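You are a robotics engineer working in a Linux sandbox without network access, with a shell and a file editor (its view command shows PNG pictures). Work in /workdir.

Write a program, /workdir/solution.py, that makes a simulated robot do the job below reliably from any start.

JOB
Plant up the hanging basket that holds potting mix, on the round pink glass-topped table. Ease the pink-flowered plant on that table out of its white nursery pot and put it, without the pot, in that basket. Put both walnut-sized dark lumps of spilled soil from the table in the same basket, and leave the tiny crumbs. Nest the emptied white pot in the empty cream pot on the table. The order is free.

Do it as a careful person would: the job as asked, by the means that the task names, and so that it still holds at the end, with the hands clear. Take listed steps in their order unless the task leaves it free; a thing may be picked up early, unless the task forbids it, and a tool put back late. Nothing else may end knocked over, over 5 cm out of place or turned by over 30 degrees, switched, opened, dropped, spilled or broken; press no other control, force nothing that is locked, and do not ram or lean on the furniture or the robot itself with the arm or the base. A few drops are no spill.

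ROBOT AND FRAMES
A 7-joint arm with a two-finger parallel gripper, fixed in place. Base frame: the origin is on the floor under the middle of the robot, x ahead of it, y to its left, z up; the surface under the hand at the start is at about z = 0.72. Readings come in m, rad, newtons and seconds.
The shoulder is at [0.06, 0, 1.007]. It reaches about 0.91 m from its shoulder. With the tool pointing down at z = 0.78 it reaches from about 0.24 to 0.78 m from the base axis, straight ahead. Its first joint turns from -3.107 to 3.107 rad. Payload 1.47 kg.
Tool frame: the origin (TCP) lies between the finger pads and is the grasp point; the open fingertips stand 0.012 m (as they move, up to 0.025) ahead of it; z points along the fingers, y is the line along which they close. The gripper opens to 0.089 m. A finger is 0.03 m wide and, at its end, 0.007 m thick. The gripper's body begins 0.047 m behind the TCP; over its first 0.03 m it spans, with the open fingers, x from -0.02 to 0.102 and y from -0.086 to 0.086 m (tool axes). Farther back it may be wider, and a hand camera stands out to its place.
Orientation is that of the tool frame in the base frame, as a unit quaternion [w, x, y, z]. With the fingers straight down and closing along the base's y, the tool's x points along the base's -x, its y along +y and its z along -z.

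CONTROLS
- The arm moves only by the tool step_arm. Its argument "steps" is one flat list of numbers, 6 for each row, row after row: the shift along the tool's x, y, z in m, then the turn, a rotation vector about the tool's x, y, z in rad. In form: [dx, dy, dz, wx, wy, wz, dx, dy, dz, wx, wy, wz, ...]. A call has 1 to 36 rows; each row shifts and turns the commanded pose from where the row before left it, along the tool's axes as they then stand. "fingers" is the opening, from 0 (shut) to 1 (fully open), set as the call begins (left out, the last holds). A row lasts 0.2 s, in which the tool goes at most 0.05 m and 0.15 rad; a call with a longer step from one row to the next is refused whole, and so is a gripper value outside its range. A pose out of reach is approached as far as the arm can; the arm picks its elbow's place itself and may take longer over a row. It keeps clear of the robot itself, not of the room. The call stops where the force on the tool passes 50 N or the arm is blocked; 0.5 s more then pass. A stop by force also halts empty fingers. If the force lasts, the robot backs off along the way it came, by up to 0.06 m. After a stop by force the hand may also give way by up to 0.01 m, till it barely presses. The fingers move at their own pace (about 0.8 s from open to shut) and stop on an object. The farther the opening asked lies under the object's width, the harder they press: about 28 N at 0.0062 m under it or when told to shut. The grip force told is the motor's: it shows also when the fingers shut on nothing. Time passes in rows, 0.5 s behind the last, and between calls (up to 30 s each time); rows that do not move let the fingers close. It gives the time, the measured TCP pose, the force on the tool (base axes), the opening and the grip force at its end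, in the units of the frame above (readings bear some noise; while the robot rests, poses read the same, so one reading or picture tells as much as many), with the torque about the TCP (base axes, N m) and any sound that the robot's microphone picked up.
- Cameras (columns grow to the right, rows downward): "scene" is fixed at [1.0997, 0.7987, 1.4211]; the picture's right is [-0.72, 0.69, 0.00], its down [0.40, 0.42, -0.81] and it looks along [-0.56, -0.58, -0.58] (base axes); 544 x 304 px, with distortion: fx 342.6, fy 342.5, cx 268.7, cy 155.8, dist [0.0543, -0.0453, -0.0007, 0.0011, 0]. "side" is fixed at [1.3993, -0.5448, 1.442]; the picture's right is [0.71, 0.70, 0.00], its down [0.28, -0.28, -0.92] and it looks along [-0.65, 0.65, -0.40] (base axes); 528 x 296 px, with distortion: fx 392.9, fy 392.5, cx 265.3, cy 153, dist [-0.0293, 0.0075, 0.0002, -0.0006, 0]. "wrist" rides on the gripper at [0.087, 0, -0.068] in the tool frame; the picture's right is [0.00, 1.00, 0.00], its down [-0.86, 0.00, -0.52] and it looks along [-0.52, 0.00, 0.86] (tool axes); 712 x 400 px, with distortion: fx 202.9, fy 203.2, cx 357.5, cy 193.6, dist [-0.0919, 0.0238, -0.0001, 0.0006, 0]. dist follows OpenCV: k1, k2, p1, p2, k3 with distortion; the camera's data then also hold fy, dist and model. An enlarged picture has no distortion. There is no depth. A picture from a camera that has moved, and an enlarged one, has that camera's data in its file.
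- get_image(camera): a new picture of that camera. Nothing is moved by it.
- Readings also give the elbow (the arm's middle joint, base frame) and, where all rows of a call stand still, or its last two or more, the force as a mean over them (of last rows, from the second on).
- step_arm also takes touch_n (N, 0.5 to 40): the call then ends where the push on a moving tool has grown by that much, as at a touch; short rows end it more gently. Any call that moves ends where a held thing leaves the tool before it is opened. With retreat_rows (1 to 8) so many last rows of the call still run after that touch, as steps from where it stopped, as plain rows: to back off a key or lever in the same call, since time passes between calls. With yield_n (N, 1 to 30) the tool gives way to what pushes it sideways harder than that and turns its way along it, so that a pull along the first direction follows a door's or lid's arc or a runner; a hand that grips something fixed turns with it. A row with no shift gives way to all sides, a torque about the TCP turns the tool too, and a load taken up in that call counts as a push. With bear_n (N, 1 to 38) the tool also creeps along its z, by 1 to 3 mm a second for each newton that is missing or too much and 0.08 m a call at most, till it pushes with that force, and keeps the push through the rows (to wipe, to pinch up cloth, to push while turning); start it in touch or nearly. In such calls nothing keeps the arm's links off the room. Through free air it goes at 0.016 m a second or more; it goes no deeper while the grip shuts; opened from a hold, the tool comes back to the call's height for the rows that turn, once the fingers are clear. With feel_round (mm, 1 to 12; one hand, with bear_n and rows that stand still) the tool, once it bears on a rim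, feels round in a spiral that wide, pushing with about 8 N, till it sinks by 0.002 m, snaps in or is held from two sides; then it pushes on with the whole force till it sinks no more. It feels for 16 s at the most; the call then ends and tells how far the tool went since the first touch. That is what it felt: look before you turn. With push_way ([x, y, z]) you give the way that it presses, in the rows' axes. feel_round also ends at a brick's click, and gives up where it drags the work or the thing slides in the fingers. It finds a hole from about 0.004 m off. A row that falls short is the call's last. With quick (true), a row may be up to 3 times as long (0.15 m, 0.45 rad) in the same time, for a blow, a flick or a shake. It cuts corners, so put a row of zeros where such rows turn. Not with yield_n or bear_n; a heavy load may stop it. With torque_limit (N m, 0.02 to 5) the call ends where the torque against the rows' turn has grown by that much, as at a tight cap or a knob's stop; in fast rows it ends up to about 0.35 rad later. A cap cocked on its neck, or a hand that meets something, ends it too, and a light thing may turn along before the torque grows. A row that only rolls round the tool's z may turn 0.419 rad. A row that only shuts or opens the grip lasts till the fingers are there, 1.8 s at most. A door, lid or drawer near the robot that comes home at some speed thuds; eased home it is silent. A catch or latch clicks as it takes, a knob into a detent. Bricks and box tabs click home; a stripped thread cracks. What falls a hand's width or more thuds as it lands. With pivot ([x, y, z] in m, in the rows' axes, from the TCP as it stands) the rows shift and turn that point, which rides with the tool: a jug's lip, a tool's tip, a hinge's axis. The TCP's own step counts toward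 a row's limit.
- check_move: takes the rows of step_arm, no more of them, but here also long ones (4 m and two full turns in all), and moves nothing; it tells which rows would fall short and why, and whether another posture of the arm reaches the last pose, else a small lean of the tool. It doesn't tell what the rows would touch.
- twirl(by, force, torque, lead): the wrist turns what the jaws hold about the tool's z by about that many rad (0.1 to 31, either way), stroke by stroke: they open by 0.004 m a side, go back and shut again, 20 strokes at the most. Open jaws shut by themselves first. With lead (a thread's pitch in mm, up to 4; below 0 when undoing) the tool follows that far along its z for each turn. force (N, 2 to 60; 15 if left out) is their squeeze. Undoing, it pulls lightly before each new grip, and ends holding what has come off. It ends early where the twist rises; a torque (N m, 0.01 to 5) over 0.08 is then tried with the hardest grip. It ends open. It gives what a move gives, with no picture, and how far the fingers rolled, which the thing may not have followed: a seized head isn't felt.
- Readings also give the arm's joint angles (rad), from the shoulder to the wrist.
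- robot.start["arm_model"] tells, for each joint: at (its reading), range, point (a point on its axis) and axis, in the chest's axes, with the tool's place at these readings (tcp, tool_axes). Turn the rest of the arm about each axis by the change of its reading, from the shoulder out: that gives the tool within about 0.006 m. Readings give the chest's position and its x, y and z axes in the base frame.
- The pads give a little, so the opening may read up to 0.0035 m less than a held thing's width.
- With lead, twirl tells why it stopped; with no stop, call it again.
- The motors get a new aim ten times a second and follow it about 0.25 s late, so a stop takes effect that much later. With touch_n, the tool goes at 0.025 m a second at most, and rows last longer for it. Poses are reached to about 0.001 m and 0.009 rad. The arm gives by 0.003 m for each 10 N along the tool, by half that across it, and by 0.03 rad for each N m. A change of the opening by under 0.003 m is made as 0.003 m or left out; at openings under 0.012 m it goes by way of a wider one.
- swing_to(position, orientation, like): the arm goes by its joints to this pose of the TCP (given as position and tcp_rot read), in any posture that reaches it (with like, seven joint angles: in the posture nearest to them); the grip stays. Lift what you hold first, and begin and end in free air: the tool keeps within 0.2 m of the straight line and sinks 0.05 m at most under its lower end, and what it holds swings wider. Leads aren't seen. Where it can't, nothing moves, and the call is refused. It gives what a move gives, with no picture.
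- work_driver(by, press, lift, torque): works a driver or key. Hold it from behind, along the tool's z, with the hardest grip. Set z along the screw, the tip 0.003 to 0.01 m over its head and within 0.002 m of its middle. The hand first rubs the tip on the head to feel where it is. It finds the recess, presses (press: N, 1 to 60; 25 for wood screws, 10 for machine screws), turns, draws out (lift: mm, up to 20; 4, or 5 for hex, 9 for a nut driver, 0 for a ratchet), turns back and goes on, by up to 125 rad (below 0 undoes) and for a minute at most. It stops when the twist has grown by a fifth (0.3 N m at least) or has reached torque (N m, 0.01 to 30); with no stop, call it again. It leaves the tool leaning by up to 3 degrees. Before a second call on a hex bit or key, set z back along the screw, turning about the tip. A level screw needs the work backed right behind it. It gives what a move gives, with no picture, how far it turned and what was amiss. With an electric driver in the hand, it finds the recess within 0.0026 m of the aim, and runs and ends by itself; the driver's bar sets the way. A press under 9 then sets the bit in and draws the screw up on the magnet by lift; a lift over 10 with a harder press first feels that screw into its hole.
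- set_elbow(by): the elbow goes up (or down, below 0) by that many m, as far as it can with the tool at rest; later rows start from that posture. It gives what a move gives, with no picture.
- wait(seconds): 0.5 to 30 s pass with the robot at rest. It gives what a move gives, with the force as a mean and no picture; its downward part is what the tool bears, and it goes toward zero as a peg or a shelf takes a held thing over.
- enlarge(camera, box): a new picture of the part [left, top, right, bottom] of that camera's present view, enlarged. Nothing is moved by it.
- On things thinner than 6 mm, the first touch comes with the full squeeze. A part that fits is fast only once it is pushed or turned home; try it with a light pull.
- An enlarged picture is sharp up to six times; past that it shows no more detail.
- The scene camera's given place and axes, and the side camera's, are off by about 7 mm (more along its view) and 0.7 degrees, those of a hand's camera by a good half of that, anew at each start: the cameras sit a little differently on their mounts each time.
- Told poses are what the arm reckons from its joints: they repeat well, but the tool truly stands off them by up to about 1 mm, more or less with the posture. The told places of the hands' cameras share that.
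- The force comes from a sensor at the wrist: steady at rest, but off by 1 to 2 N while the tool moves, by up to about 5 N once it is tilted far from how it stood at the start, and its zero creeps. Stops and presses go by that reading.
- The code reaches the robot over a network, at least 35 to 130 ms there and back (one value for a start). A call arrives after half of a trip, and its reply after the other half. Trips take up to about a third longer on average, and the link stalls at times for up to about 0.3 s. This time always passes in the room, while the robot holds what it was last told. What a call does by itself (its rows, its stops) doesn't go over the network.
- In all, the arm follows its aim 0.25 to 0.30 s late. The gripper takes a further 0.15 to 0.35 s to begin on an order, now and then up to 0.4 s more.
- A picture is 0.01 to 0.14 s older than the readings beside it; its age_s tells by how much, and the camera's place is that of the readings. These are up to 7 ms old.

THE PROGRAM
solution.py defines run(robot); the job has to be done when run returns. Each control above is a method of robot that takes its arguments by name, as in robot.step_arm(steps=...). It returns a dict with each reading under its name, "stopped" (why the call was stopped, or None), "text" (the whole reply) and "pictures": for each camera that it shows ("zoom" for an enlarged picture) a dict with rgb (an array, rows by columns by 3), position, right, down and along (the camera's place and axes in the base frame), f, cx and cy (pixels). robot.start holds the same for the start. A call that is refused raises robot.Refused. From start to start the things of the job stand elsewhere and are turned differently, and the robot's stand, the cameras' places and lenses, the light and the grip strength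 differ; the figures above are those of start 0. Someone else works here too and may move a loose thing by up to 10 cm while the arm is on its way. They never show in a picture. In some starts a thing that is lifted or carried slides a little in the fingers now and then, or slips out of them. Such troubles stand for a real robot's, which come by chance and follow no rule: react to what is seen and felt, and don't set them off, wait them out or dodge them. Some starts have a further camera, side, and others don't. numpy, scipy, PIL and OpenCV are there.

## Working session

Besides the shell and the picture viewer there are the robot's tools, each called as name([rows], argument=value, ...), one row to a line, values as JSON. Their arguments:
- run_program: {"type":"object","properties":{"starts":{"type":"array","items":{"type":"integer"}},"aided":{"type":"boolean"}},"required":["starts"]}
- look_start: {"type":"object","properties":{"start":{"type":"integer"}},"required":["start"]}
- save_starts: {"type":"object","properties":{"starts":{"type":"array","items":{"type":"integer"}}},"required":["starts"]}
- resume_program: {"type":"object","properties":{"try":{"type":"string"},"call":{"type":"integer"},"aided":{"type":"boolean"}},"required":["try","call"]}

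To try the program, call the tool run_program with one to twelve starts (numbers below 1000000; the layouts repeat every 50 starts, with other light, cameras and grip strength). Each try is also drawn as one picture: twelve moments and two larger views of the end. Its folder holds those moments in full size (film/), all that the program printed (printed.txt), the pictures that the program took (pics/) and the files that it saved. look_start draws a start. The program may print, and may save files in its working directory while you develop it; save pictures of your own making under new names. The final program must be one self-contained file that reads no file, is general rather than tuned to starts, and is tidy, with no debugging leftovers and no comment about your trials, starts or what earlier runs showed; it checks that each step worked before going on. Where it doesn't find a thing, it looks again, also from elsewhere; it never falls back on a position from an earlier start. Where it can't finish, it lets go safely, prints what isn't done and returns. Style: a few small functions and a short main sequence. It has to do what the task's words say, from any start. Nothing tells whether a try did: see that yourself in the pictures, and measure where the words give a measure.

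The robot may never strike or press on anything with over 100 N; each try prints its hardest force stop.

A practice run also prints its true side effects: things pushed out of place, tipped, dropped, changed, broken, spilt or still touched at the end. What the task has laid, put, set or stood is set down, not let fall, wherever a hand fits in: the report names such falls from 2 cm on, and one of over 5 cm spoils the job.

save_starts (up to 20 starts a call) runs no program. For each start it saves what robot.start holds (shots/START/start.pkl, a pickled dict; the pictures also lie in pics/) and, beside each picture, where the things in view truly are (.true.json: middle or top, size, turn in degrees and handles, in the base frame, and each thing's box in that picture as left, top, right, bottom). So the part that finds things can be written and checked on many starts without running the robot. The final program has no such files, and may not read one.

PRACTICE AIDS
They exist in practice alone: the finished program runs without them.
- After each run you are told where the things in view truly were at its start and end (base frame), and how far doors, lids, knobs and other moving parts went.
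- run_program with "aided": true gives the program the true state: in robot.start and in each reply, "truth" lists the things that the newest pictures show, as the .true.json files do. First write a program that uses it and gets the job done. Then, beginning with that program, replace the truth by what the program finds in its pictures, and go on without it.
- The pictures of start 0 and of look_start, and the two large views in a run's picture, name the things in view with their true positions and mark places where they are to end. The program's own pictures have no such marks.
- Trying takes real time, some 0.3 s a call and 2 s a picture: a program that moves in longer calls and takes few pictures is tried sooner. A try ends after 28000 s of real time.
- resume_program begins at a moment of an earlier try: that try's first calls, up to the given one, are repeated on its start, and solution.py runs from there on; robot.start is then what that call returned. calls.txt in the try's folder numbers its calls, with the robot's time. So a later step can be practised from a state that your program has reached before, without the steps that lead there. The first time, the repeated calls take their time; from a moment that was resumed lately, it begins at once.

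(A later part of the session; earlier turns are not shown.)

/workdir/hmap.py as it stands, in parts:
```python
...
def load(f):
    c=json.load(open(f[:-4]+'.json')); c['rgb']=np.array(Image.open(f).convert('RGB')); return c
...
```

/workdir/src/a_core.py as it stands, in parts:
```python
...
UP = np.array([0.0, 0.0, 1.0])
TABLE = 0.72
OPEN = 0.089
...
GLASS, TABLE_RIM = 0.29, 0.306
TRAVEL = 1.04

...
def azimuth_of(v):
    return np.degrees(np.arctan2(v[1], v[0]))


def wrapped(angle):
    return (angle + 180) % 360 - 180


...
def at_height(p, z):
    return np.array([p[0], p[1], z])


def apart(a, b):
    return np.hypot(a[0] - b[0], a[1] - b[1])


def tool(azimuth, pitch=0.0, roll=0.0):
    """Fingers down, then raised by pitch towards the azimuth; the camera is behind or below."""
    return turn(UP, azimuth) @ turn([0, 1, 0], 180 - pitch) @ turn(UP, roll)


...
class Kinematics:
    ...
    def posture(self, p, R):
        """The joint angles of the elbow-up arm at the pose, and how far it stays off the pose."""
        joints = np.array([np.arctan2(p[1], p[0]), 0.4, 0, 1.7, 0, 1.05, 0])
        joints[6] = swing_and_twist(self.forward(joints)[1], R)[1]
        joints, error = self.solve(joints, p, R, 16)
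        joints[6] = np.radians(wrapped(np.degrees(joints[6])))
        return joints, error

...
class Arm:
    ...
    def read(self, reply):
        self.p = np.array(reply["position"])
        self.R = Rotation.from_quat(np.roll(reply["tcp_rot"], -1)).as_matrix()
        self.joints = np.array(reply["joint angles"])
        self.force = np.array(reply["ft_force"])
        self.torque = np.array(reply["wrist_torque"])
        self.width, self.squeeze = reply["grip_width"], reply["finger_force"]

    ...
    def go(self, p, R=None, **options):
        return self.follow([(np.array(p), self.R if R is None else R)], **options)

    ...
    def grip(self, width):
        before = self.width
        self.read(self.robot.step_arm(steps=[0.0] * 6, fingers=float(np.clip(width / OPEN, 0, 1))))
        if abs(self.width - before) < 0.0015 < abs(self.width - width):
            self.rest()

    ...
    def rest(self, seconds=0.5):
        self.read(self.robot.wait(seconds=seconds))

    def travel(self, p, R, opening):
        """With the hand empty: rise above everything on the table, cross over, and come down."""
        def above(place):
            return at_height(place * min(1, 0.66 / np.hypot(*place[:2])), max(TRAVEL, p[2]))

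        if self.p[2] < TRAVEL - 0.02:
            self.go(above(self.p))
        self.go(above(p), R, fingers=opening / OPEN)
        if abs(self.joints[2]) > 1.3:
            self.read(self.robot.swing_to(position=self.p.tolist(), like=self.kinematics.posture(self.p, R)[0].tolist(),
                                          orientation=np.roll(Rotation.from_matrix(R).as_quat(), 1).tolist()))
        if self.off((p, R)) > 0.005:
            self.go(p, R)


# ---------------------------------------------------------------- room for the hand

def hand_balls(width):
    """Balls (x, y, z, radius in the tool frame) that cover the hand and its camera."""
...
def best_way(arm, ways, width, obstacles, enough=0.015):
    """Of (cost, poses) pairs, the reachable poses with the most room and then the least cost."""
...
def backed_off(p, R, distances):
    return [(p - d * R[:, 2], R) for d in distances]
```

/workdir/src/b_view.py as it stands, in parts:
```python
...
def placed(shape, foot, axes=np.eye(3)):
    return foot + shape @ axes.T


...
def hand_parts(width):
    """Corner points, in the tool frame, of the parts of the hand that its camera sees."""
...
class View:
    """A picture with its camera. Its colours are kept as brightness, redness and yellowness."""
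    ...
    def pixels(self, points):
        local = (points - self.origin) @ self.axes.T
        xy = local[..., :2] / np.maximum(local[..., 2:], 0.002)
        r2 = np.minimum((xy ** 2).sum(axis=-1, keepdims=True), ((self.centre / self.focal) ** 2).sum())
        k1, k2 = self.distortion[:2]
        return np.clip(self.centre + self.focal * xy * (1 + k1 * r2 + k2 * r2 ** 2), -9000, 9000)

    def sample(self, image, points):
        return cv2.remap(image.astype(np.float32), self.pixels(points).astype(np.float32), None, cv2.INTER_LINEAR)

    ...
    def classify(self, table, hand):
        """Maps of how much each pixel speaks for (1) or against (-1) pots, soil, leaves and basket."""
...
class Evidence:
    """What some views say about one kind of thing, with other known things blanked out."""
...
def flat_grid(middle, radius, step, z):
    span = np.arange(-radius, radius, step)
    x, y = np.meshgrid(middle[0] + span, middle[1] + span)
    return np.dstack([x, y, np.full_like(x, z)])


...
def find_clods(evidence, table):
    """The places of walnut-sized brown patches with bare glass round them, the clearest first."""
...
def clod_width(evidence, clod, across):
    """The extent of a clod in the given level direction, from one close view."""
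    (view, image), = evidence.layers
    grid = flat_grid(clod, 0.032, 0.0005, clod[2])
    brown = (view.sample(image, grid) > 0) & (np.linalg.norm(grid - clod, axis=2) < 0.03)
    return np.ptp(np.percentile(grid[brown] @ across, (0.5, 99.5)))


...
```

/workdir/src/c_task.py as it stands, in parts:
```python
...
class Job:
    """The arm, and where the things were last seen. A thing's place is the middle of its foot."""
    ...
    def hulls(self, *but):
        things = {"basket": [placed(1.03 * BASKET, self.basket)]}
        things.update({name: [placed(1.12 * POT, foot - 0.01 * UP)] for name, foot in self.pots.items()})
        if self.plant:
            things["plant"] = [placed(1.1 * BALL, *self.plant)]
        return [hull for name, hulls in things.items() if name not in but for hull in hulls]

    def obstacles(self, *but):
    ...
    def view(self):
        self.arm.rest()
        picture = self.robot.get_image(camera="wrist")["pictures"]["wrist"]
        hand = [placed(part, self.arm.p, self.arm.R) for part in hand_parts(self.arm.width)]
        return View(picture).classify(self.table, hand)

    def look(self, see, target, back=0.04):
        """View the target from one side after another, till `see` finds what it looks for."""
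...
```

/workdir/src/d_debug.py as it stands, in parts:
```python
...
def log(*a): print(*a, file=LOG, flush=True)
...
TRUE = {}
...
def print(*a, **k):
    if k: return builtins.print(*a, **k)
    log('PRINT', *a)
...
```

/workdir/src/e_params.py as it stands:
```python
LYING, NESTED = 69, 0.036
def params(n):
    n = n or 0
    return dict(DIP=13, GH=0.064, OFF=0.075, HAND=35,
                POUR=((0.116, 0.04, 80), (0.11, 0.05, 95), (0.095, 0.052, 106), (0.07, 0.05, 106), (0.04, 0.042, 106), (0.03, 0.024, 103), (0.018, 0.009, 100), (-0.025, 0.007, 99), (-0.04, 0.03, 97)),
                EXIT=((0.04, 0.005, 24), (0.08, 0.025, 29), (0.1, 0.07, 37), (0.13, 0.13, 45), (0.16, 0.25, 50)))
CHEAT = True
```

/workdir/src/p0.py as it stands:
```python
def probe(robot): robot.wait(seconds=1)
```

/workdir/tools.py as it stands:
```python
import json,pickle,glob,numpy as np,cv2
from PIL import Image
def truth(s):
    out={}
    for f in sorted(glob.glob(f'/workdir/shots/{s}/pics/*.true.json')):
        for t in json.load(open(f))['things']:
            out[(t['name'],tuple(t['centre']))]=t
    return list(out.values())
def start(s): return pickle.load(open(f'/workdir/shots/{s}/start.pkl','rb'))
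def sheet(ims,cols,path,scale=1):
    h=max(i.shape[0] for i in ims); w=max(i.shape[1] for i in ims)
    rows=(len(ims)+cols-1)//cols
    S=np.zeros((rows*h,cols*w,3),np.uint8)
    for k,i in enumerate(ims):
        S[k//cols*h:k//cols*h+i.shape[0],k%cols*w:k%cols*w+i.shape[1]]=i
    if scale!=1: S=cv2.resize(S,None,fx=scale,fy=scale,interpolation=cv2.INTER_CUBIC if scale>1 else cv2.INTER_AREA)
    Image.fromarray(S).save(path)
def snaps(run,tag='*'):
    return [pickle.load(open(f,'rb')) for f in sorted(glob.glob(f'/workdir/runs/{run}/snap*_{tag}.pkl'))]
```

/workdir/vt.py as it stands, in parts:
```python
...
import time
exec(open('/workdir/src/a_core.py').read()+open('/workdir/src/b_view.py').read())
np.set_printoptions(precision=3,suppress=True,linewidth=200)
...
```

```bash
cd /workdir; cp -r src src_ctx8; python3 - <<'E'
import re
s=open('src/a_core.py').read()
old=s[s.index('    def travel(self'):s.index('\n\n# ---------------------------------------------------------------- room')]
new='''    def travel(self, p, R, opening):
        """With the hand empty: rise above everything on the table, swing over, and come down."""
        def above(place):
            return at_height(place * min(1, 0.66 / np.hypot(*place[:2])), TRAVEL)

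        if self.p[2] < TRAVEL - 0.02:
            self.go(above(self.p))
        try:
            self.read(self.robot.swing_to(position=above(p).tolist(),
                                          orientation=np.roll(Rotation.from_matrix(R).as_quat(), 1).tolist(),
                                          like=self.kinematics.posture(above(p), R)[0].tolist()))
        except self.robot.Refused:
            self.go(above(p), R)
        self.go(p, R, fingers=opening / OPEN)
'''
s=s.replace(old,new).replace('TRAVEL = 1.04','TRAVEL = 1.07')
open('src/a_core.py','w').write(s)
E
cat > src/p6.py <<'E'
def probe(robot):
    job = Job(robot); arm = job.arm; rng = np.random.default_rng(NO)
    job.look(job.see_table, job.table, 0.15)
    def clods(): return TRUE['soil clod']
    def shot(c):
        v = job.view(); pic = robot.last['pictures']['wrist']; u = v.pixels(np.array(c)); h = 0.06 * 203 / np.linalg.norm(c - v.origin)
        z = robot.enlarge(camera='wrist', box=[int(max(0, u[0] - h)), int(max(0, u[1] - h)), int(min(711, u[0] + h)), int(min(399, u[1] + h))])['pictures']['zoom']
        return v, dict(pic=pic, zoom=z, p=arm.p, R=arm.R, width=arm.width)
    def ask(w):
        r = robot.step_arm(steps=[0.0] * 6, fingers=w / OPEN); arm.read(r); S = [(arm.width * 1000, arm.squeeze)]; arm.rest(); S.append((arm.width * 1000, arm.squeeze))
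        odd = bool(r['stopped']) or np.ptp(S, axis=0).max() > 1.3
        return '%.1f:' % (w * 1000) + ('ODD' + 'L' * bool(r['stopped']) + ','.join('%.1f/%.0f' % s for s in S) if odd else '%.1f/%.0f' % S[0])
    n = 0; top_force = (12, 14, 16, 18)[NO % 4]
    for size in sorted(t['size'][0] for t in clods()):
        for k in range(5):
            for _ in range(2):
                t = [t for t in clods() if t['size'][0] == size]
                if t: t = t[0]; break
                job.look(lambda v: True, job.table, 0.15)
            clod = at_height(t['centre'], TABLE + 0.015); want = rng.uniform(0, 180) if k % 2 else t['yaw'] + rng.uniform(-25, 25)
            def way(azimuth, pitch):
                reach = 0.024 * np.cos(np.radians(pitch)) + 0.013 * np.sin(np.radians(abs(pitch)))
                return backed_off(at_height(clod, TABLE + 0.004 + reach), tool(azimuth, pitch), (0.2, 0.15, 0.12, 0.09, 0.06, 0.03, 0))
            ways = [(abs(pitch) / 4 + abs(wrapped(2 * (azimuth - want))) / 40, way(azimuth, pitch)) for azimuth in range(0, 360, 10) for pitch in range(-40, 41, 8)]
            top, far, *_, hover, _, (place, R) = best_way(arm, ways, 0.066, job.obstacles(), 0.014)
            arm.travel(*top, 0.066); arm.go(*far); _, a = shot(clod); arm.go(*hover); v, b = shot(clod)
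            t = [t for t in clods() if t['size'][0] == size][0]
            evidence = Evidence([v], "clod", job.hulls()); seen = [c for c in find_clods(evidence, job.table) if apart(c, clod) < 0.014]
            if not seen: log('SEQ gone'); arm.go(*top); continue
            place = at_height(seen[0], place[2]); arm.go(place - 0.045 * R[:, 2], R); arm.go(place, R, step=0.005, touch_n=3)
            est = clod_width(evidence, seen[0], R[:, 1]); w = est - 0.005; out = []
            for _ in range(5):
                out.append(ask(w))
                if arm.squeeze > 4.5: break
                arm.grip(w + 0.02); w -= 0.003 if arm.squeeze > 0.8 else 0.0045
            n += 1; pickle.dump(dict(far=a, near=b, truth=t, asked=w, got=arm.width, force=arm.squeeze, est=est, seen=seen[0], table=job.table, hulls=job.hulls(), out=out), open('clod%02d.pkl' % n, 'wb'))
            if k == 4:
                w0 = w
                while arm.squeeze < top_force - 1 and w > w0 - 0.008:
                    arm.grip(w + 0.025); w -= 0.0012; out.append(ask(w))
                arm.grip(w + 0.025); out.append('back ' + ask(w0))
            log('SEQ cl%.0f rel%.0f p%.0f est%.1f' % (size * 1000, wrapped(2 * (t['yaw'] - azimuth_of(-R[:, 0]))) / 2, np.degrees(np.arccos(-R[2, 2])), est * 1000), *out)
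            arm.grip(0.06); arm.go(*top); job.view()
E
./b.sh a_core.py b_view.py c_task.py e_params.py d_debug.py p6.py
```

```text
(no output)
```

run_program(starts=[10,11,12,13], aided=true)

```text
start 10: the program ran to its end; ended at 312 s after 260 calls; force stops 0; side effects: soil clod broken; soil clod broken; picture: runs/085_start10/film.png
truly, at the start (base frame, m): pink calibrachoa plant middle [0.378, 0.193, 0.776], turned -45.0 degrees; planted hanging basket middle [0.643, 0.415, 0.798], turned -35.0 degrees; soil clod middle [0.421, 0.067, 0.736], turned -130.0 degrees; soil clod middle [0.527, 0.166, 0.732], turned -76.0 degrees; pink calibrachoa nursery pot middle [0.378, 0.193, 0.781], turned -165.0 degrees; spare nursery pot middle [0.672, 0.092, 0.781], turned -45.0 degrees; plant label middle [0.382, 0.409, 0.89], turned 51.0 degrees; pink calibrachoa shoots middle [0.376, 0.256, 0.901], turned to 0.2 degrees (shut 0.0, open -50.0); plant food jar lid middle [0.36, 0.428, 0.88], turned -39.0 degrees; pink calibrachoa shoots middle [0.307, 0.202, 0.874], turned to 0.2 degrees (shut 0.0, open -50.0); pink calibrachoa shoots middle [0.438, 0.189, 0.904], turned to 0.1 degrees (shut 0.0, open -50.0); pink calibrachoa shoots middle [0.383, 0.132, 0.896], turned to 0.1 degrees (shut 0.0, open -50.0); plant food jar middle [0.36, 0.428, 0.803], turned -39.0 degrees
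truly, at the end (base frame, m): pink calibrachoa plant middle [0.378, 0.193, 0.776], turned -45.0 degrees; planted hanging basket middle [0.643, 0.415, 0.798], turned -35.0 degrees; soil clod middle [0.459, 0.084, 0.736], turned -105.0 degrees; soil clod middle [0.558, 0.187, 0.732], turned -62.0 degrees; pink calibrachoa nursery pot middle [0.378, 0.193, 0.781], turned -165.0 degrees; spare nursery pot middle [0.672, 0.092, 0.781], turned -45.0 degrees; pink calibrachoa shoots middle [0.383, 0.132, 0.896], turned to 0.1 degrees (shut 0.0, open -50.0); pink calibrachoa shoots middle [0.438, 0.189, 0.904], turned to 0.1 degrees (shut 0.0, open -50.0); pink calibrachoa shoots middle [0.307, 0.202, 0.874], turned to 0.2 degrees (shut 0.0, open -50.0); pink calibrachoa shoots middle [0.376, 0.256, 0.901], turned to 0.2 degrees (shut 0.0, open -50.0); soil crumb middle [0.305, 0.203, 0.725], turned -45.0 degrees; soil crumb middle [0.287, 0.244, 0.724], turned -45.0 degrees; plant label middle [0.382, 0.409, 0.89], turned 51.0 degrees
truly, parts that move: pink calibrachoa shoots turns from 0 (shut) to -50 (open) degrees: 0.2 at the start, 0.2 to 0.2 on the way, 0.2 at the end; pink calibrachoa shoots turns from 0 (shut) to -50 (open) degrees: 0.2 at the start, 0.2 to 0.2 on the way, 0.2 at the end; pink calibrachoa shoots turns from 0 (shut) to -50 (open) degrees: 0.1 at the start, 0.1 to 0.1 on the way, 0.1 at the end; pink calibrachoa shoots turns from 0 (shut) to -50 (open) degrees: 0.1 at the start, 0.1 to 0.1 on the way, 0.1 at the end

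start 11: the program ran to its end; ended at 271 s after 245 calls; force stops 0; side effects: soil clod broken; picture: runs/085_start11/film.png
truly, at the start (base frame, m): pink calibrachoa plant middle [0.342, 0.228, 0.776], turned -45.0 degrees; planted hanging basket middle [0.608, 0.45, 0.798], turned -35.0 degrees; soil clod middle [0.459, 0.085, 0.736], turned 162.0 degrees; soil clod middle [0.479, 0.194, 0.732], turned -178.0 degrees; pink calibrachoa nursery pot middle [0.342, 0.229, 0.781], turned -165.0 degrees; spare nursery pot middle [0.636, 0.128, 0.781], turned -45.0 degrees; plant label middle [0.346, 0.444, 0.89], turned 51.0 degrees; plant food jar lid middle [0.324, 0.464, 0.88], turned -39.0 degrees; pink calibrachoa shoots middle [0.341, 0.292, 0.901], turned to 0.2 degrees (shut 0.0, open -50.0); pink calibrachoa shoots middle [0.403, 0.225, 0.904], turned to 0.1 degrees (shut 0.0, open -50.0); pink calibrachoa shoots middle [0.272, 0.237, 0.874], turned to 0.2 degrees (shut 0.0, open -50.0); pink calibrachoa shoots middle [0.348, 0.167, 0.896], turned to 0.1 degrees (shut 0.0, open -50.0); plant food jar middle [0.324, 0.464, 0.803], turned -39.0 degrees; basket hanger cord middle [0.427, 0.462, 0.723]; basket hanger hook middle [0.41, 0.545, 0.723], turned 15.0 degrees
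truly, at the end (base frame, m): pink calibrachoa plant middle [0.342, 0.228, 0.776], turned -45.0 degrees; planted hanging basket middle [0.608, 0.45, 0.798], turned -35.0 degrees; soil clod middle [0.452, 0.091, 0.736], turned 159.0 degrees; soil clod middle [0.48, 0.195, 0.732], turned -178.0 degrees; pink calibrachoa nursery pot middle [0.342, 0.229, 0.781], turned -165.0 degrees; spare nursery pot middle [0.636, 0.128, 0.781], turned -45.0 degrees; pink calibrachoa shoots middle [0.348, 0.167, 0.896], turned to 0.1 degrees (shut 0.0, open -50.0); pink calibrachoa shoots middle [0.403, 0.225, 0.904], turned to 0.1 degrees (shut 0.0, open -50.0); pink calibrachoa shoots middle [0.341, 0.292, 0.901], turned to 0.2 degrees (shut 0.0, open -50.0); pink calibrachoa shoots middle [0.272, 0.237, 0.874], turned to 0.2 degrees (shut 0.0, open -50.0); plant label middle [0.346, 0.444, 0.89], turned 51.0 degrees; plant food jar lid middle [0.324, 0.464, 0.88], turned -39.0 degrees; plant food jar middle [0.324, 0.464, 0.803], turned -39.0 degrees; basket hanger cord middle [0.427, 0.462, 0.723]
truly, parts that move: pink calibrachoa shoots turns from 0 (shut) to -50 (open) degrees: 0.2 at the start, 0.2 to 0.2 on the way, 0.2 at the end; pink calibrachoa shoots turns from 0 (shut) to -50 (open) degrees: 0.1 at the start, 0.1 to 0.1 on the way, 0.1 at the end; pink calibrachoa shoots turns from 0 (shut) to -50 (open) degrees: 0.2 at the start, 0.2 to 0.2 on the way, 0.2 at the end; pink calibrachoa shoots turns from 0 (shut) to -50 (open) degrees: 0.1 at the start, 0.1 to 0.1 on the way, 0.1 at the end

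start 12: the program ran to its end; ended at 166 s after 149 calls; force stops 0; side effects: soil clod broken; picture: runs/085_start12/film.png
truly, at the start (base frame, m): pink calibrachoa plant middle [0.413, 0.228, 0.776], turned -45.0 degrees; planted hanging basket middle [0.679, 0.45, 0.798], turned -35.0 degrees; soil clod middle [0.503, 0.106, 0.736], turned -152.0 degrees; soil clod middle [0.575, 0.06, 0.732], turned 143.0 degrees; pink calibrachoa nursery pot middle [0.413, 0.228, 0.781], turned -165.0 degrees; spare nursery pot middle [0.707, 0.127, 0.781], turned -45.0 degrees; pink calibrachoa shoots middle [0.474, 0.225, 0.904], turned to 0.1 degrees (shut 0.0, open -50.0); pink calibrachoa shoots middle [0.419, 0.167, 0.896], turned to 0.1 degrees (shut 0.0, open -50.0); pink calibrachoa shoots middle [0.412, 0.292, 0.901], turned to 0.2 degrees (shut 0.0, open -50.0); pink calibrachoa shoots middle [0.343, 0.237, 0.874], turned to 0.2 degrees (shut 0.0, open -50.0); plant label middle [0.417, 0.444, 0.89], turned 51.0 degrees; plant food jar lid middle [0.395, 0.464, 0.88], turned -39.0 degrees; plant food jar middle [0.395, 0.464, 0.803], turned -39.0 degrees
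truly, at the end (base frame, m): pink calibrachoa plant middle [0.413, 0.228, 0.776], turned -45.0 degrees; planted hanging basket middle [0.679, 0.45, 0.798], turned -35.0 degrees; soil clod middle [0.5, 0.105, 0.736], turned -151.0 degrees; soil clod middle [0.569, 0.055, 0.732], turned 146.0 degrees; pink calibrachoa nursery pot middle [0.413, 0.228, 0.781], turned -165.0 degrees; spare nursery pot middle [0.707, 0.127, 0.781], turned -45.0 degrees; pink calibrachoa shoots middle [0.474, 0.225, 0.904], turned to 0.1 degrees (shut 0.0, open -50.0); pink calibrachoa shoots middle [0.419, 0.167, 0.896], turned to 0.1 degrees (shut 0.0, open -50.0); pink calibrachoa shoots middle [0.412, 0.292, 0.901], turned to 0.2 degrees (shut 0.0, open -50.0); pink calibrachoa shoots middle [0.343, 0.237, 0.874], turned to 0.2 degrees (shut 0.0, open -50.0)
truly, parts that move: pink calibrachoa shoots turns from 0 (shut) to -50 (open) degrees: 0.1 at the start, 0.1 to 0.1 on the way, 0.1 at the end; pink calibrachoa shoots turns from 0 (shut) to -50 (open) degrees: 0.1 at the start, 0.1 to 0.1 on the way, 0.1 at the end; pink calibrachoa shoots turns from 0 (shut) to -50 (open) degrees: 0.2 at the start, 0.2 to 0.2 on the way, 0.2 at the end; pink calibrachoa shoots turns from 0 (shut) to -50 (open) degrees: 0.2 at the start, 0.2 to 0.2 on the way, 0.2 at the end
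solution.py:1021: RuntimeWarning: invalid value encountered in arccos
  log('SEQ cl%.0f rel%.0f p%.0f est%.1f' % (size * 1000, wrapped(2 * (t['yaw'] - azimuth_of(-R[:, 0]))) / 2, np.degrees(np.arccos(-R[2, 2])), est * 1000), *out)
EXC Setback('the arm fell short')

start 13: the program ran to its end; ended at 211 s after 202 calls; force stops 0; side effects: soil clod broken; soil clod broken; picture: runs/085_start13/film.png
truly, at the start (base frame, m): planted hanging basket middle [0.643, 0.415, 0.798], turned -35.0 degrees; soil clod middle [0.399, 0.051, 0.736], turned -26.0 degrees; soil clod middle [0.546, 0.043, 0.732], turned -53.0 degrees; pink calibrachoa nursery pot middle [0.378, 0.193, 0.781], turned -165.0 degrees; spare nursery pot middle [0.672, 0.092, 0.781], turned -45.0 degrees; pink calibrachoa shoots middle [0.383, 0.132, 0.896], turned to 0.1 degrees (shut 0.0, open -50.0); pink calibrachoa shoots middle [0.438, 0.189, 0.904], turned to 0.1 degrees (shut 0.0, open -50.0); pink calibrachoa shoots middle [0.376, 0.256, 0.901], turned to 0.2 degrees (shut 0.0, open -50.0); pink calibrachoa shoots middle [0.307, 0.202, 0.874], turned to 0.2 degrees (shut 0.0, open -50.0); plant label middle [0.382, 0.409, 0.89], turned 51.0 degrees; plant food jar lid middle [0.36, 0.428, 0.88], turned -39.0 degrees
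truly, at the end (base frame, m): pink calibrachoa plant middle [0.378, 0.193, 0.776], turned -45.0 degrees; planted hanging basket middle [0.643, 0.415, 0.798], turned -35.0 degrees; soil clod middle [0.413, 0.056, 0.736], turned -31.0 degrees; soil clod middle [0.562, 0.065, 0.732], turned -38.0 degrees; pink calibrachoa nursery pot middle [0.378, 0.193, 0.781], turned -165.0 degrees; spare nursery pot middle [0.672, 0.092, 0.781], turned -45.0 degrees; pink calibrachoa shoots middle [0.383, 0.132, 0.896], turned to 0.1 degrees (shut 0.0, open -50.0); pink calibrachoa shoots middle [0.438, 0.189, 0.904], turned to 0.1 degrees (shut 0.0, open -50.0); pink calibrachoa shoots middle [0.307, 0.202, 0.874], turned to 0.2 degrees (shut 0.0, open -50.0); pink calibrachoa shoots middle [0.376, 0.256, 0.901], turned to 0.2 degrees (shut 0.0, open -50.0); soil crumb middle [0.305, 0.203, 0.725], turned -45.0 degrees; soil crumb middle [0.287, 0.244, 0.724], turned -45.0 degrees; plant label middle [0.382, 0.409, 0.89], turned 51.0 degrees
truly, parts that move: pink calibrachoa shoots turns from 0 (shut) to -50 (open) degrees: 0.1 at the start, 0.1 to 0.1 on the way, 0.1 at the end; pink calibrachoa shoots turns from 0 (shut) to -50 (open) degrees: 0.1 at the start, 0.1 to 0.1 on the way, 0.1 at the end; pink calibrachoa shoots turns from 0 (shut) to -50 (open) degrees: 0.2 at the start, 0.2 to 0.2 on the way, 0.2 at the end; pink calibrachoa shoots turns from 0 (shut) to -50 (open) degrees: 0.2 at the start, 0.2 to 0.2 on the way, 0.2 at the end
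```

```bash
cd /workdir; for s in 10 11 12 13; do echo $s; grep -h "^SEQ" runs/085_start$s/log.txt | cut -c5-200; done; grep -B6 EXC runs/085_start12/log.txt | cut -c1-200 | head -8
```

```text
10
cl41 rel-16 p24 est36.9 31.9:36.8/9
cl41 rel-13 p24 est36.0 31.0:36.4/10
cl41 rel-11 p16 est36.4 31.4:36.4/10
cl41 rel3 p24 est36.0 31.0:36.4/10
cl41 rel2 p24 est36.5 31.5:36.4/10 30.3:36.4/12 29.1:35.2/12 27.9:34.8/12 26.7:ODD33.6/15,33.6/13 25.5:ODD32.8/15,32.8/13 24.3:ODD31.2/19,30.4/11 23.1:30.4/14 back 31.5:31.6/0
cl49 rel-50 p32 est44.1 39.1:42.4/5
cl49 rel-68 p32 est45.0 40.0:44.4/7
cl49 rel-46 p32 est45.2 40.2:40.8/1 35.7:39.2/7
cl49 rel-41 p32 est46.1 41.1:41.6/0 36.6:38.4/3 32.1:37.2/10
cl49 rel-33 p32 est46.0 41.0:41.2/0 36.5:37.6/2 32.0:36.0/10 30.8:35.6/10 29.6:34.8/11 28.4:34.0/12 27.2:33.2/12 26.0:32.0/11 24.8:31.2/12 23.6:ODD30.4/16,30.4/13 back 32.0:32.0/1
11
cl41 rel62 p32 est42.8 37.8:39.2/5 33.3:37.4/13
cl41 rel62 p32 est36.9 31.9:36.6/16
cl41 rel62 p32 est40.6 35.6:38.1/5 31.1:36.3/17
cl41 rel62 p32 est38.6 33.6:36.6/10
cl41 rel62 p32 est35.3 30.3:35.2/17 29.1:34.4/15 27.9:ODD34.0/19,34.0/16 26.7:ODD32.6/22,32.6/16 25.5:ODD31.4/22,31.8/17 back 30.3:32.6/8
cl49 rel-8 p8 est39.4 34.4:37.4/10
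cl49 rel-9 p8 est40.3 35.3:37.7/7
cl49 rel21 p8 est41.2 36.2:40.0/15
cl49 rel-10 p8 est41.5 36.5:37.4/3 32.0:35.9/15
cl49 rel0 p8 est36.1 31.1:34.8/12 29.9:33.7/13 28.7:33.3/15 27.5:ODD31.8/17,31.8/15 26.3:31.1/16 25.1:ODD29.2/21,29.6/15 23.9:28.9/16 22.7:ODD28.1/23,28.1/16 back 31.1:30.7/0
12
cl41 rel13 p0 est33.8 28.8:33.3/10
cl41 rel-26 pnan est34.2 29.2:33.6/10
cl41 rel14 p0 est32.8 27.8:32.4/11
cl41 rel-75 p0 est37.7 32.7:37.2/11
cl41 rel6 p0 est31.1 26.1:30.9/14 back 26.1:30.9/13
cl49 rel78 p24 est46.6 41.6:44.7/9
cl49 rel88 p24 est52.3 47.3:47.1/1 42.8:45.6/6
13
cl41 rel-23 p0 est35.2 30.2:ODD33.4/13,33.4/10
cl41 rel-21 p0 est32.1 27.1:32.3/14
cl41 rel-19 p0 est31.3 26.3:31.2/15
cl41 rel84 p0 est38.1 33.1:36.9/11
cl41 rel-12 p0 est31.0 26.0:30.8/15 back 26.0:30.0/14
gone
cl49 rel44 p24 est46.6 41.6:ODDL44.1/0,41.0/0 37.1:39.1/8
cl49 rel40 p24 est42.5 37.5:39.1/8
cl49 rel40 p24 est44.1 39.1:40.3/3 34.6:ODD37.2/11,37.2/8
cl49 rel39 p24 est41.9 36.9:ODDL38.4/3,36.1/22 back 36.9:36.5/0
SEQ cl49 rel88 p24 est52.3 47.3:47.1/1 42.8:45.6/6
143 (500 103 751) F0,-0,1 w59.7/0 j 0.0 0.1 0.8 
144 (544 35 933) F0,0,0 w59.7/0 j -0.1 -0.0 0.8 
145 (544 35 934) F0,-0,0 w59.7/0 j -0.1 -0.0 0.8 
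147 (544 36 1070) F0,-0,0 w59.7/0 j -0.1 -0.0 0.9 
148 (588 63 1069) F0,-0,0 w59.7/0 j -0.0 0.1 0.6  out of reach, approached as far as the arm can=row 6 (row 6: the arm is stretched; short by 0.011 m and 0.1
EXC on.py", line 971, in run
```

```bash
cd /workdir; python3 - <<'E'
from vt import *
ims=[]
for s,ks in ((10,(1,6,8)),(11,(1,6,8)),(12,(1,4,6)),(13,(1,4,6))):
    for k in ks:
        d=pickle.load(open(f'runs/085_start{s}/clod{k:02d}.pkl','rb'))
        for w in ('far','near'):
            z=d[w]['zoom']['rgb']; im=cv2.resize(z,(200,200),interpolation=cv2.INTER_AREA); cv2.putText(im,f'{s}.{k} {w} {d["out"][0]}',(2,12),0,0.36,(255,255,0)); ims.append(im)
print(z.shape,{k:v for k,v in d['near']['zoom'].items() if k!='rgb'})
sheet(ims,6,'v/clodz.png')
E
```

```text
(398, 712, 3) {'position': array([ 0.442, -0.072,  0.832]), 'right': array([-0.942, -0.337,  0.   ]), 'down': array([-0.191,  0.536,  0.822]), 'along': array([-0.277,  0.774, -0.569]), 'f': 525.1, 'cx': 360.2, 'cy': 219.4, 'age_s': 0.025}
```

View /workdir/v/clodz.png

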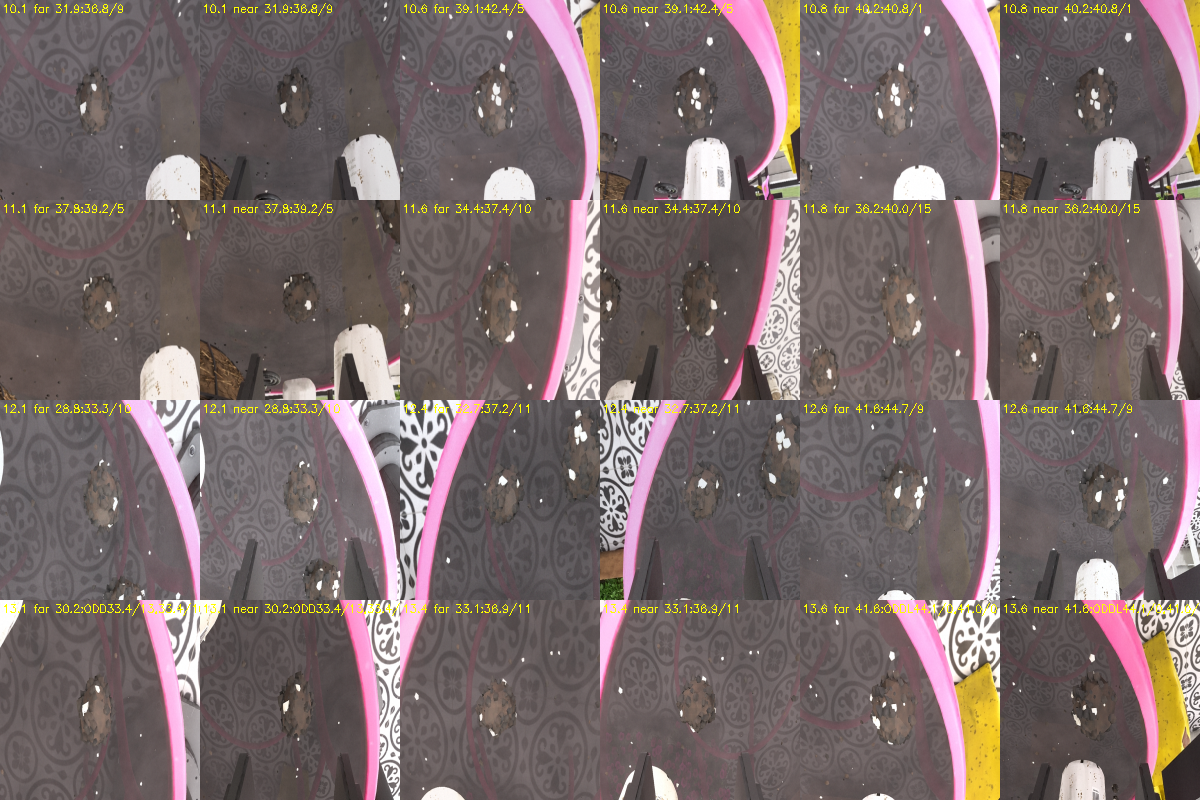

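```bash
cd /workdir; python3 - <<'E'
from vt import *
ims=[]
for s,ks in ((10,(1,6,7,8,9,10)),(11,(1,3,4,6,8,9)),(12,(1,4,6,7)),(13,(1,4,6,7,8,9)),):
    for k in ks:
        d=pickle.load(open(f'runs/085_start{s}/clod{k:02d}.pkl','rb')); n=d['near']; R=n['R']; c=np.array(d['truth']['centre'])
        v=View(n['zoom']); y=R[:,1]; x=np.cross(y,UP); sp=np.arange(-0.04,0.04,0.0004)
        g=c+sp[None,:,None]*y+sp[:,None,None]*x
        im=cv2.remap(n['zoom']['rgb'],v.pixels(g).astype(np.float32),None,cv2.INTER_CUBIC); im=np.clip(im*1.8,0,255).astype(np.uint8)
        w=d['got']+d['force']/8000; o=(d['seen']-c)@y
        for sg in (1,-1):
            u=int(100+(sg*w/2+o)/0.0004); im[::4,u]=(0,255,0)
            u=int(100+(sg*d['est']/2+o)/0.0004); im[::8,u]=(255,0,0)
        cv2.putText(im,f'{s}.{k} {d["got"]*1000:.1f}/{d["force"]:.0f} est{d["est"]*1000:.1f}',(2,12),0,0.4,(255,255,0)); ims.append(im)
sheet(ims,6,'v/clodz.png')
E
```

```text
(no output)
```

View /workdir/v/clodz.png

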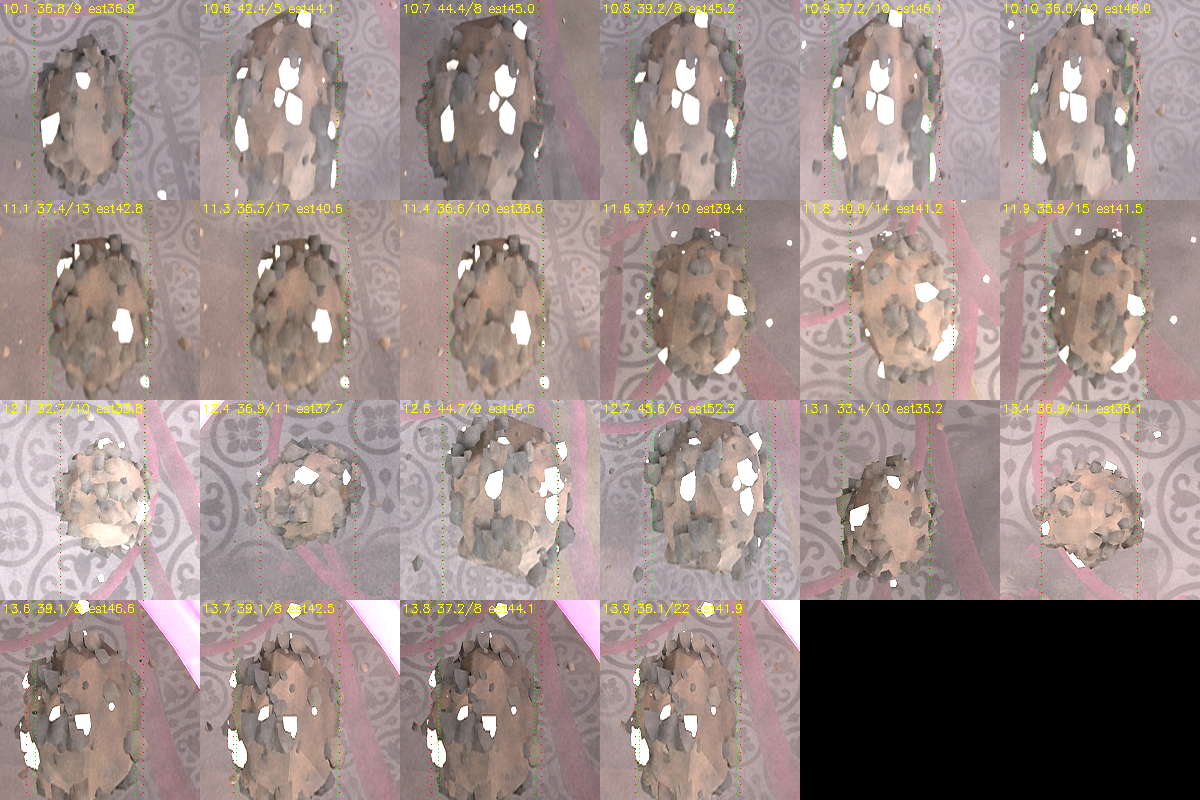

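```bash
cd /workdir; cat > cw.py <<'E'
from vt import *
def ell(n,T,c,hulls,zoom=False,rel=0.45):
    pic=n['zoom' if zoom else 'pic']
    v=View(pic).classify(T,[placed(h,n['p'],n['R']) for h in hand_parts(n['width'])])
    grid=flat_grid(c,0.05,0.0007,TABLE+0.014); d=np.linalg.norm(grid-at_height(c,TABLE+0.014),axis=2)
    y=v.sample(v.colours[2],grid)
    inner,outer=np.median(y[d<0.012]),np.median(y[(d>0.036)&(d<0.046)])
    m=((y>outer+rel*(inner-outer))&(d<0.045)).astype(np.uint8)
    m=cv2.morphologyEx(m,cv2.MORPH_OPEN,np.ones((5,5)))
    nn,lab=cv2.connectedComponents(m); k=np.bincount(lab[(d<0.012)&(m>0)]).argmax()
    pts=np.argwhere(lab==k)[:,::-1]; hull=cv2.fillConvexPoly(np.zeros_like(m),cv2.convexHull(pts),1)>0
    P=grid[hull][:,:2]; mid=P.mean(0); S=np.cov(P.T)
    slope=(mid-v.origin[:2])/(v.origin[2]-TABLE-0.014)
    return mid,S,S-np.outer(slope,slope)*0.014**2/4,inner-outer,np.linalg.norm(slope)
if __name__=='__main__':
  for s in (10,11,12,13):
    for f in sorted(glob.glob(f'runs/085_start{s}/clod*.pkl')):
        d=pickle.load(open(f,'rb')); y=d['near']['R'][:2,1]; t=d['truth']; out=''
        for w,z in (('far',0),('near',0),('far',1),('near',1)):
            mid,S,S2,con,sl=ell(d[w],d['table'],d['seen'],d['hulls'],z)
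            e,V=np.linalg.eigh(S2); out+=' | %.1f'%(4000*np.sqrt(y@S2@y))
            if w=='far' and not z: out+=' (%.0f %.0f a%.0f s%.1f)'%(*(4000*np.sqrt(np.abs(e))),wrapped(2*(azimuth_of(V[:,1])-t['yaw']))/2,sl)
        print(s,f[-6:-4],int(t['size'][0]*1000),'rel%3.0f'%(wrapped(2*(t['yaw']-azimuth_of(-d['near']['R'][:,0])))/2),d['out'][0][:16].ljust(16),out)
E
python3 cw.py
```

```text
10 01 41 rel-16 31.9:36.8/9       | 36.9 (37 43 a15 s0.9) | 38.6 | 37.9 | 37.9
10 02 41 rel-13 31.0:36.4/10      | 38.0 (38 42 a3 s0.9) | 38.7 | 37.9 | 38.4
10 03 41 rel-11 31.4:36.4/10      | 36.4 (36 43 a4 s0.7) | 38.3 | 38.6 | 37.5
10 04 41 rel  3 31.0:36.4/10      | 37.1 (37 42 a12 s0.9) | 38.0 | 38.6 | 39.8
10 05 41 rel  2 31.5:36.4/10      | 37.0 (37 43 a6 s0.9) | 39.1 | 38.6 | 38.7
10 06 49 rel-50 39.1:42.4/5       | 46.6 (46 58 a37 s1.2) | 48.5 | 47.1 | 50.1
10 07 49 rel-68 40.0:44.4/7       | 47.9 (47 53 a52 s1.2) | 46.2 | 46.8 | 46.5
10 08 49 rel-46 40.2:40.8/1       | 46.0 (45 59 a33 s1.2) | 48.6 | 44.7 | 50.0
10 09 49 rel-41 41.1:41.6/0       | 47.4 (47 60 a28 s1.2) | 49.4 | 42.5 | 49.5
10 10 49 rel-33 41.0:41.2/0       | 45.4 (45 61 a21 s1.2) | 49.5 | 47.4 | 45.9
11 01 41 rel 62 37.8:39.2/5       | 41.5 (40 42 a-7 s1.2) | 41.3 | 42.0 | 41.0
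11 02 41 rel 62 31.9:36.6/16      | 39.1 (38 41 a-32 s1.2) | 40.1 | 41.2 | 39.9
11 03 41 rel 62 35.6:38.1/5       | 40.2 (39 41 a-14 s1.2) | 38.8 | 40.4 | 39.6
11 04 41 rel 62 33.6:36.6/10      | 38.6 (36 39 a21 s1.2) | 39.1 | 40.2 | 39.3
11 05 41 rel 62 30.3:35.2/17      | 39.3 (38 39 a45 s1.2) | 37.9 | 39.7 | 39.1
11 06 49 rel -8 34.4:37.4/10      | 45.4 (45 51 a2 s0.5) | 43.0 | 44.3 | 43.1
11 07 49 rel -9 35.3:37.7/7       | 44.7 (45 53 a4 s0.5) | 42.6 | 43.7 | 43.8
11 08 49 rel 21 36.2:40.0/15      | 45.7 (43 53 a9 s0.5) | 43.2 | 44.5 | 43.0
11 09 49 rel-10 36.5:37.4/3       | 40.7 (40 52 a-2 s0.5) | 44.4 | 42.5 | 41.4
11 10 49 rel  0 31.1:34.8/12      | 40.6 (40 52 a-6 s0.5) | 40.6 | 41.7 | 41.4
12 01 41 rel 13 28.8:33.3/10      | 37.5 (37 47 a-8 s0.4) | 36.6 | 39.9 | 38.9
12 02 41 rel-26 29.2:33.6/10      | 37.9 (37 41 a-6 s0.4) | 37.4 | 37.8 | 38.0
12 03 41 rel 14 27.8:32.4/11      | 37.2 (37 43 a-1 s0.4) | 35.8 | 36.7 | 36.4
12 04 41 rel-75 32.7:37.2/11      | 42.2 (36 43 a6 s0.4) | 40.5 | 41.5 | 39.5
12 05 41 rel  6 26.1:30.9/14      | 36.1 (36 42 a-3 s0.4) | 34.5 | 36.1 | 35.5
12 06 49 rel 78 41.6:44.7/9       | 50.9 (50 52 a50 s0.9) | 53.9 | 48.9 | 49.6
12 07 49 rel 88 47.3:47.1/1       | 50.7 (50 54 a71 s0.9) | 49.7 | 47.5 | 47.5
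13 01 41 rel-23 30.2:ODD33.4/13,  | 38.0 (38 43 a9 s0.4) | 38.4 | 38.4 | 38.0
13 02 41 rel-21 27.1:32.3/14      | 35.4 (35 43 a9 s0.4) | 35.4 | 35.6 | 35.4
13 03 41 rel-19 26.3:31.2/15      | 31.9 (32 44 a12 s0.4) | 32.6 | 33.7 | 33.5
13 04 41 rel 84 33.1:36.9/11      | 41.6 (35 42 a18 s0.4) | 40.7 | 42.3 | 42.6
13 05 41 rel-12 26.0:30.8/15      | 32.4 (32 42 a14 s0.4) | 32.5 | 33.1 | 32.9
13 06 49 rel 44 41.6:ODDL44.1/0,  | 50.7 (51 54 a-34 s1.0) | 54.2 | 50.9 | 52.6
13 07 49 rel 40 37.5:39.1/8       | 47.4 (47 56 a-30 s1.0) | 50.3 | 47.2 | 50.0
13 08 49 rel 40 39.1:40.3/3       | 48.4 (48 58 a-31 s1.0) | 49.7 | 47.0 | 49.8
13 09 49 rel 39 36.9:ODDL38.4/3,  | 45.9 (46 56 a-31 s1.0) | 47.9 | 44.3 | 48.5
```

```bash
cd /workdir; ./b.sh a_core.py b_view.py c_task.py e_params.py d_debug.py p0.py; for s in 11 12 13; do echo $s; grep -A1 "^SEQ" runs/085_start$s/log.txt | awk '/^SEQ/{c=$2} /^[0-9]/{printf "%s@%s ", c, $1}'; echo; done
```

```text
11
cl41@26 cl41@45 cl41@67 cl41@86 cl41@120 cl49@139 cl49@158 cl49@177 cl49@199 cl49@242 
12
cl41@23 cl41@42 cl41@61 cl41@80 cl41@102 cl49@121 cl49@143 
13
cl41@23 cl41@42 cl41@61 cl41@80 cl41@102 gone@117 cl49@136 cl49@155 cl49@177 cl49@199 
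```

resume_program(try="085_start12", call=100)

```text
start 12: the program ran to its end; ended at 116 s after 1 calls; force stops 0; side effects: soil clod broken; soil clod is still touched; picture: runs/086_start12/film.png
truly, at the start (base frame, m): pink calibrachoa plant middle [0.413, 0.228, 0.776], turned -45.0 degrees; planted hanging basket middle [0.679, 0.45, 0.798], turned -35.0 degrees; soil clod middle [0.503, 0.106, 0.736], turned -152.0 degrees; soil clod middle [0.575, 0.06, 0.732], turned 143.0 degrees; pink calibrachoa nursery pot middle [0.413, 0.228, 0.781], turned -165.0 degrees; spare nursery pot middle [0.707, 0.127, 0.781], turned -45.0 degrees; pink calibrachoa shoots middle [0.474, 0.225, 0.904], turned to 0.1 degrees (shut 0.0, open -50.0); pink calibrachoa shoots middle [0.419, 0.167, 0.896], turned to 0.1 degrees (shut 0.0, open -50.0); pink calibrachoa shoots middle [0.412, 0.292, 0.901], turned to 0.2 degrees (shut 0.0, open -50.0); pink calibrachoa shoots middle [0.343, 0.237, 0.874], turned to 0.2 degrees (shut 0.0, open -50.0); plant label middle [0.417, 0.444, 0.89], turned 51.0 degrees; plant food jar lid middle [0.395, 0.464, 0.88], turned -39.0 degrees; plant food jar middle [0.395, 0.464, 0.803], turned -39.0 degrees
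truly, at the end (base frame, m): pink calibrachoa plant middle [0.413, 0.228, 0.776], turned -45.0 degrees; planted hanging basket middle [0.679, 0.45, 0.798], turned -35.0 degrees; soil clod middle [0.503, 0.106, 0.736], turned -152.0 degrees; soil clod middle [0.569, 0.055, 0.732], turned 146.0 degrees; pink calibrachoa nursery pot middle [0.413, 0.228, 0.781], turned -165.0 degrees; spare nursery pot middle [0.707, 0.127, 0.781], turned -45.0 degrees; pink calibrachoa shoots middle [0.419, 0.167, 0.896], turned to 0.1 degrees (shut 0.0, open -50.0); pink calibrachoa shoots middle [0.474, 0.225, 0.904], turned to 0.1 degrees (shut 0.0, open -50.0); pink calibrachoa shoots middle [0.343, 0.237, 0.874], turned to 0.2 degrees (shut 0.0, open -50.0); pink calibrachoa shoots middle [0.412, 0.292, 0.901], turned to 0.2 degrees (shut 0.0, open -50.0); plant food jar middle [0.395, 0.464, 0.803], turned -39.0 degrees
truly, parts that move: pink calibrachoa shoots turns from 0 (shut) to -50 (open) degrees: 0.1 at the start, 0.1 to 0.1 on the way, 0.1 at the end; pink calibrachoa shoots turns from 0 (shut) to -50 (open) degrees: 0.1 at the start, 0.1 to 0.1 on the way, 0.1 at the end; pink calibrachoa shoots turns from 0 (shut) to -50 (open) degrees: 0.2 at the start, 0.2 to 0.2 on the way, 0.2 at the end; pink calibrachoa shoots turns from 0 (shut) to -50 (open) degrees: 0.2 at the start, 0.2 to 0.2 on the way, 0.2 at the end
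```

resume_program(try="085_start12", call=80)

```text
start 12: the program ran to its end; ended at 92 s after 1 calls; force stops 0; side effects: none; picture: runs/087_start12/film.png
truly, at the start (base frame, m): pink calibrachoa plant middle [0.413, 0.228, 0.776], turned -45.0 degrees; planted hanging basket middle [0.679, 0.45, 0.798], turned -35.0 degrees; soil clod middle [0.503, 0.106, 0.736], turned -152.0 degrees; soil clod middle [0.575, 0.06, 0.732], turned 143.0 degrees; pink calibrachoa nursery pot middle [0.413, 0.228, 0.781], turned -165.0 degrees; spare nursery pot middle [0.707, 0.127, 0.781], turned -45.0 degrees; pink calibrachoa shoots middle [0.474, 0.225, 0.904], turned to 0.1 degrees (shut 0.0, open -50.0); pink calibrachoa shoots middle [0.419, 0.167, 0.896], turned to 0.1 degrees (shut 0.0, open -50.0); pink calibrachoa shoots middle [0.412, 0.292, 0.901], turned to 0.2 degrees (shut 0.0, open -50.0); pink calibrachoa shoots middle [0.343, 0.237, 0.874], turned to 0.2 degrees (shut 0.0, open -50.0); plant label middle [0.417, 0.444, 0.89], turned 51.0 degrees; plant food jar lid middle [0.395, 0.464, 0.88], turned -39.0 degrees; plant food jar middle [0.395, 0.464, 0.803], turned -39.0 degrees
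truly, at the end (base frame, m): pink calibrachoa plant middle [0.413, 0.228, 0.776], turned -45.0 degrees; planted hanging basket middle [0.679, 0.45, 0.798], turned -35.0 degrees; soil clod middle [0.503, 0.106, 0.736], turned -152.0 degrees; soil clod middle [0.57, 0.057, 0.732], turned 146.0 degrees; pink calibrachoa nursery pot middle [0.413, 0.228, 0.781], turned -165.0 degrees; spare nursery pot middle [0.707, 0.127, 0.781], turned -45.0 degrees; pink calibrachoa shoots middle [0.419, 0.167, 0.896], turned to 0.1 degrees (shut 0.0, open -50.0); pink calibrachoa shoots middle [0.474, 0.225, 0.904], turned to 0.1 degrees (shut 0.0, open -50.0); soil crumb middle [0.341, 0.239, 0.725], turned -45.0 degrees; pink calibrachoa shoots middle [0.343, 0.237, 0.874], turned to 0.2 degrees (shut 0.0, open -50.0); pink calibrachoa shoots middle [0.412, 0.292, 0.901], turned to 0.2 degrees (shut 0.0, open -50.0); basket hanger cord middle [0.498, 0.462, 0.723]; plant food jar middle [0.395, 0.464, 0.803], turned -39.0 degrees; plant label middle [0.417, 0.444, 0.89], turned 51.0 degrees
truly, parts that move: pink calibrachoa shoots turns from 0 (shut) to -50 (open) degrees: 0.1 at the start, 0.1 to 0.1 on the way, 0.1 at the end; pink calibrachoa shoots turns from 0 (shut) to -50 (open) degrees: 0.1 at the start, 0.1 to 0.1 on the way, 0.1 at the end; pink calibrachoa shoots turns from 0 (shut) to -50 (open) degrees: 0.2 at the start, 0.2 to 0.2 on the way, 0.2 at the end; pink calibrachoa shoots turns from 0 (shut) to -50 (open) degrees: 0.2 at the start, 0.2 to 0.2 on the way, 0.2 at the end
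```

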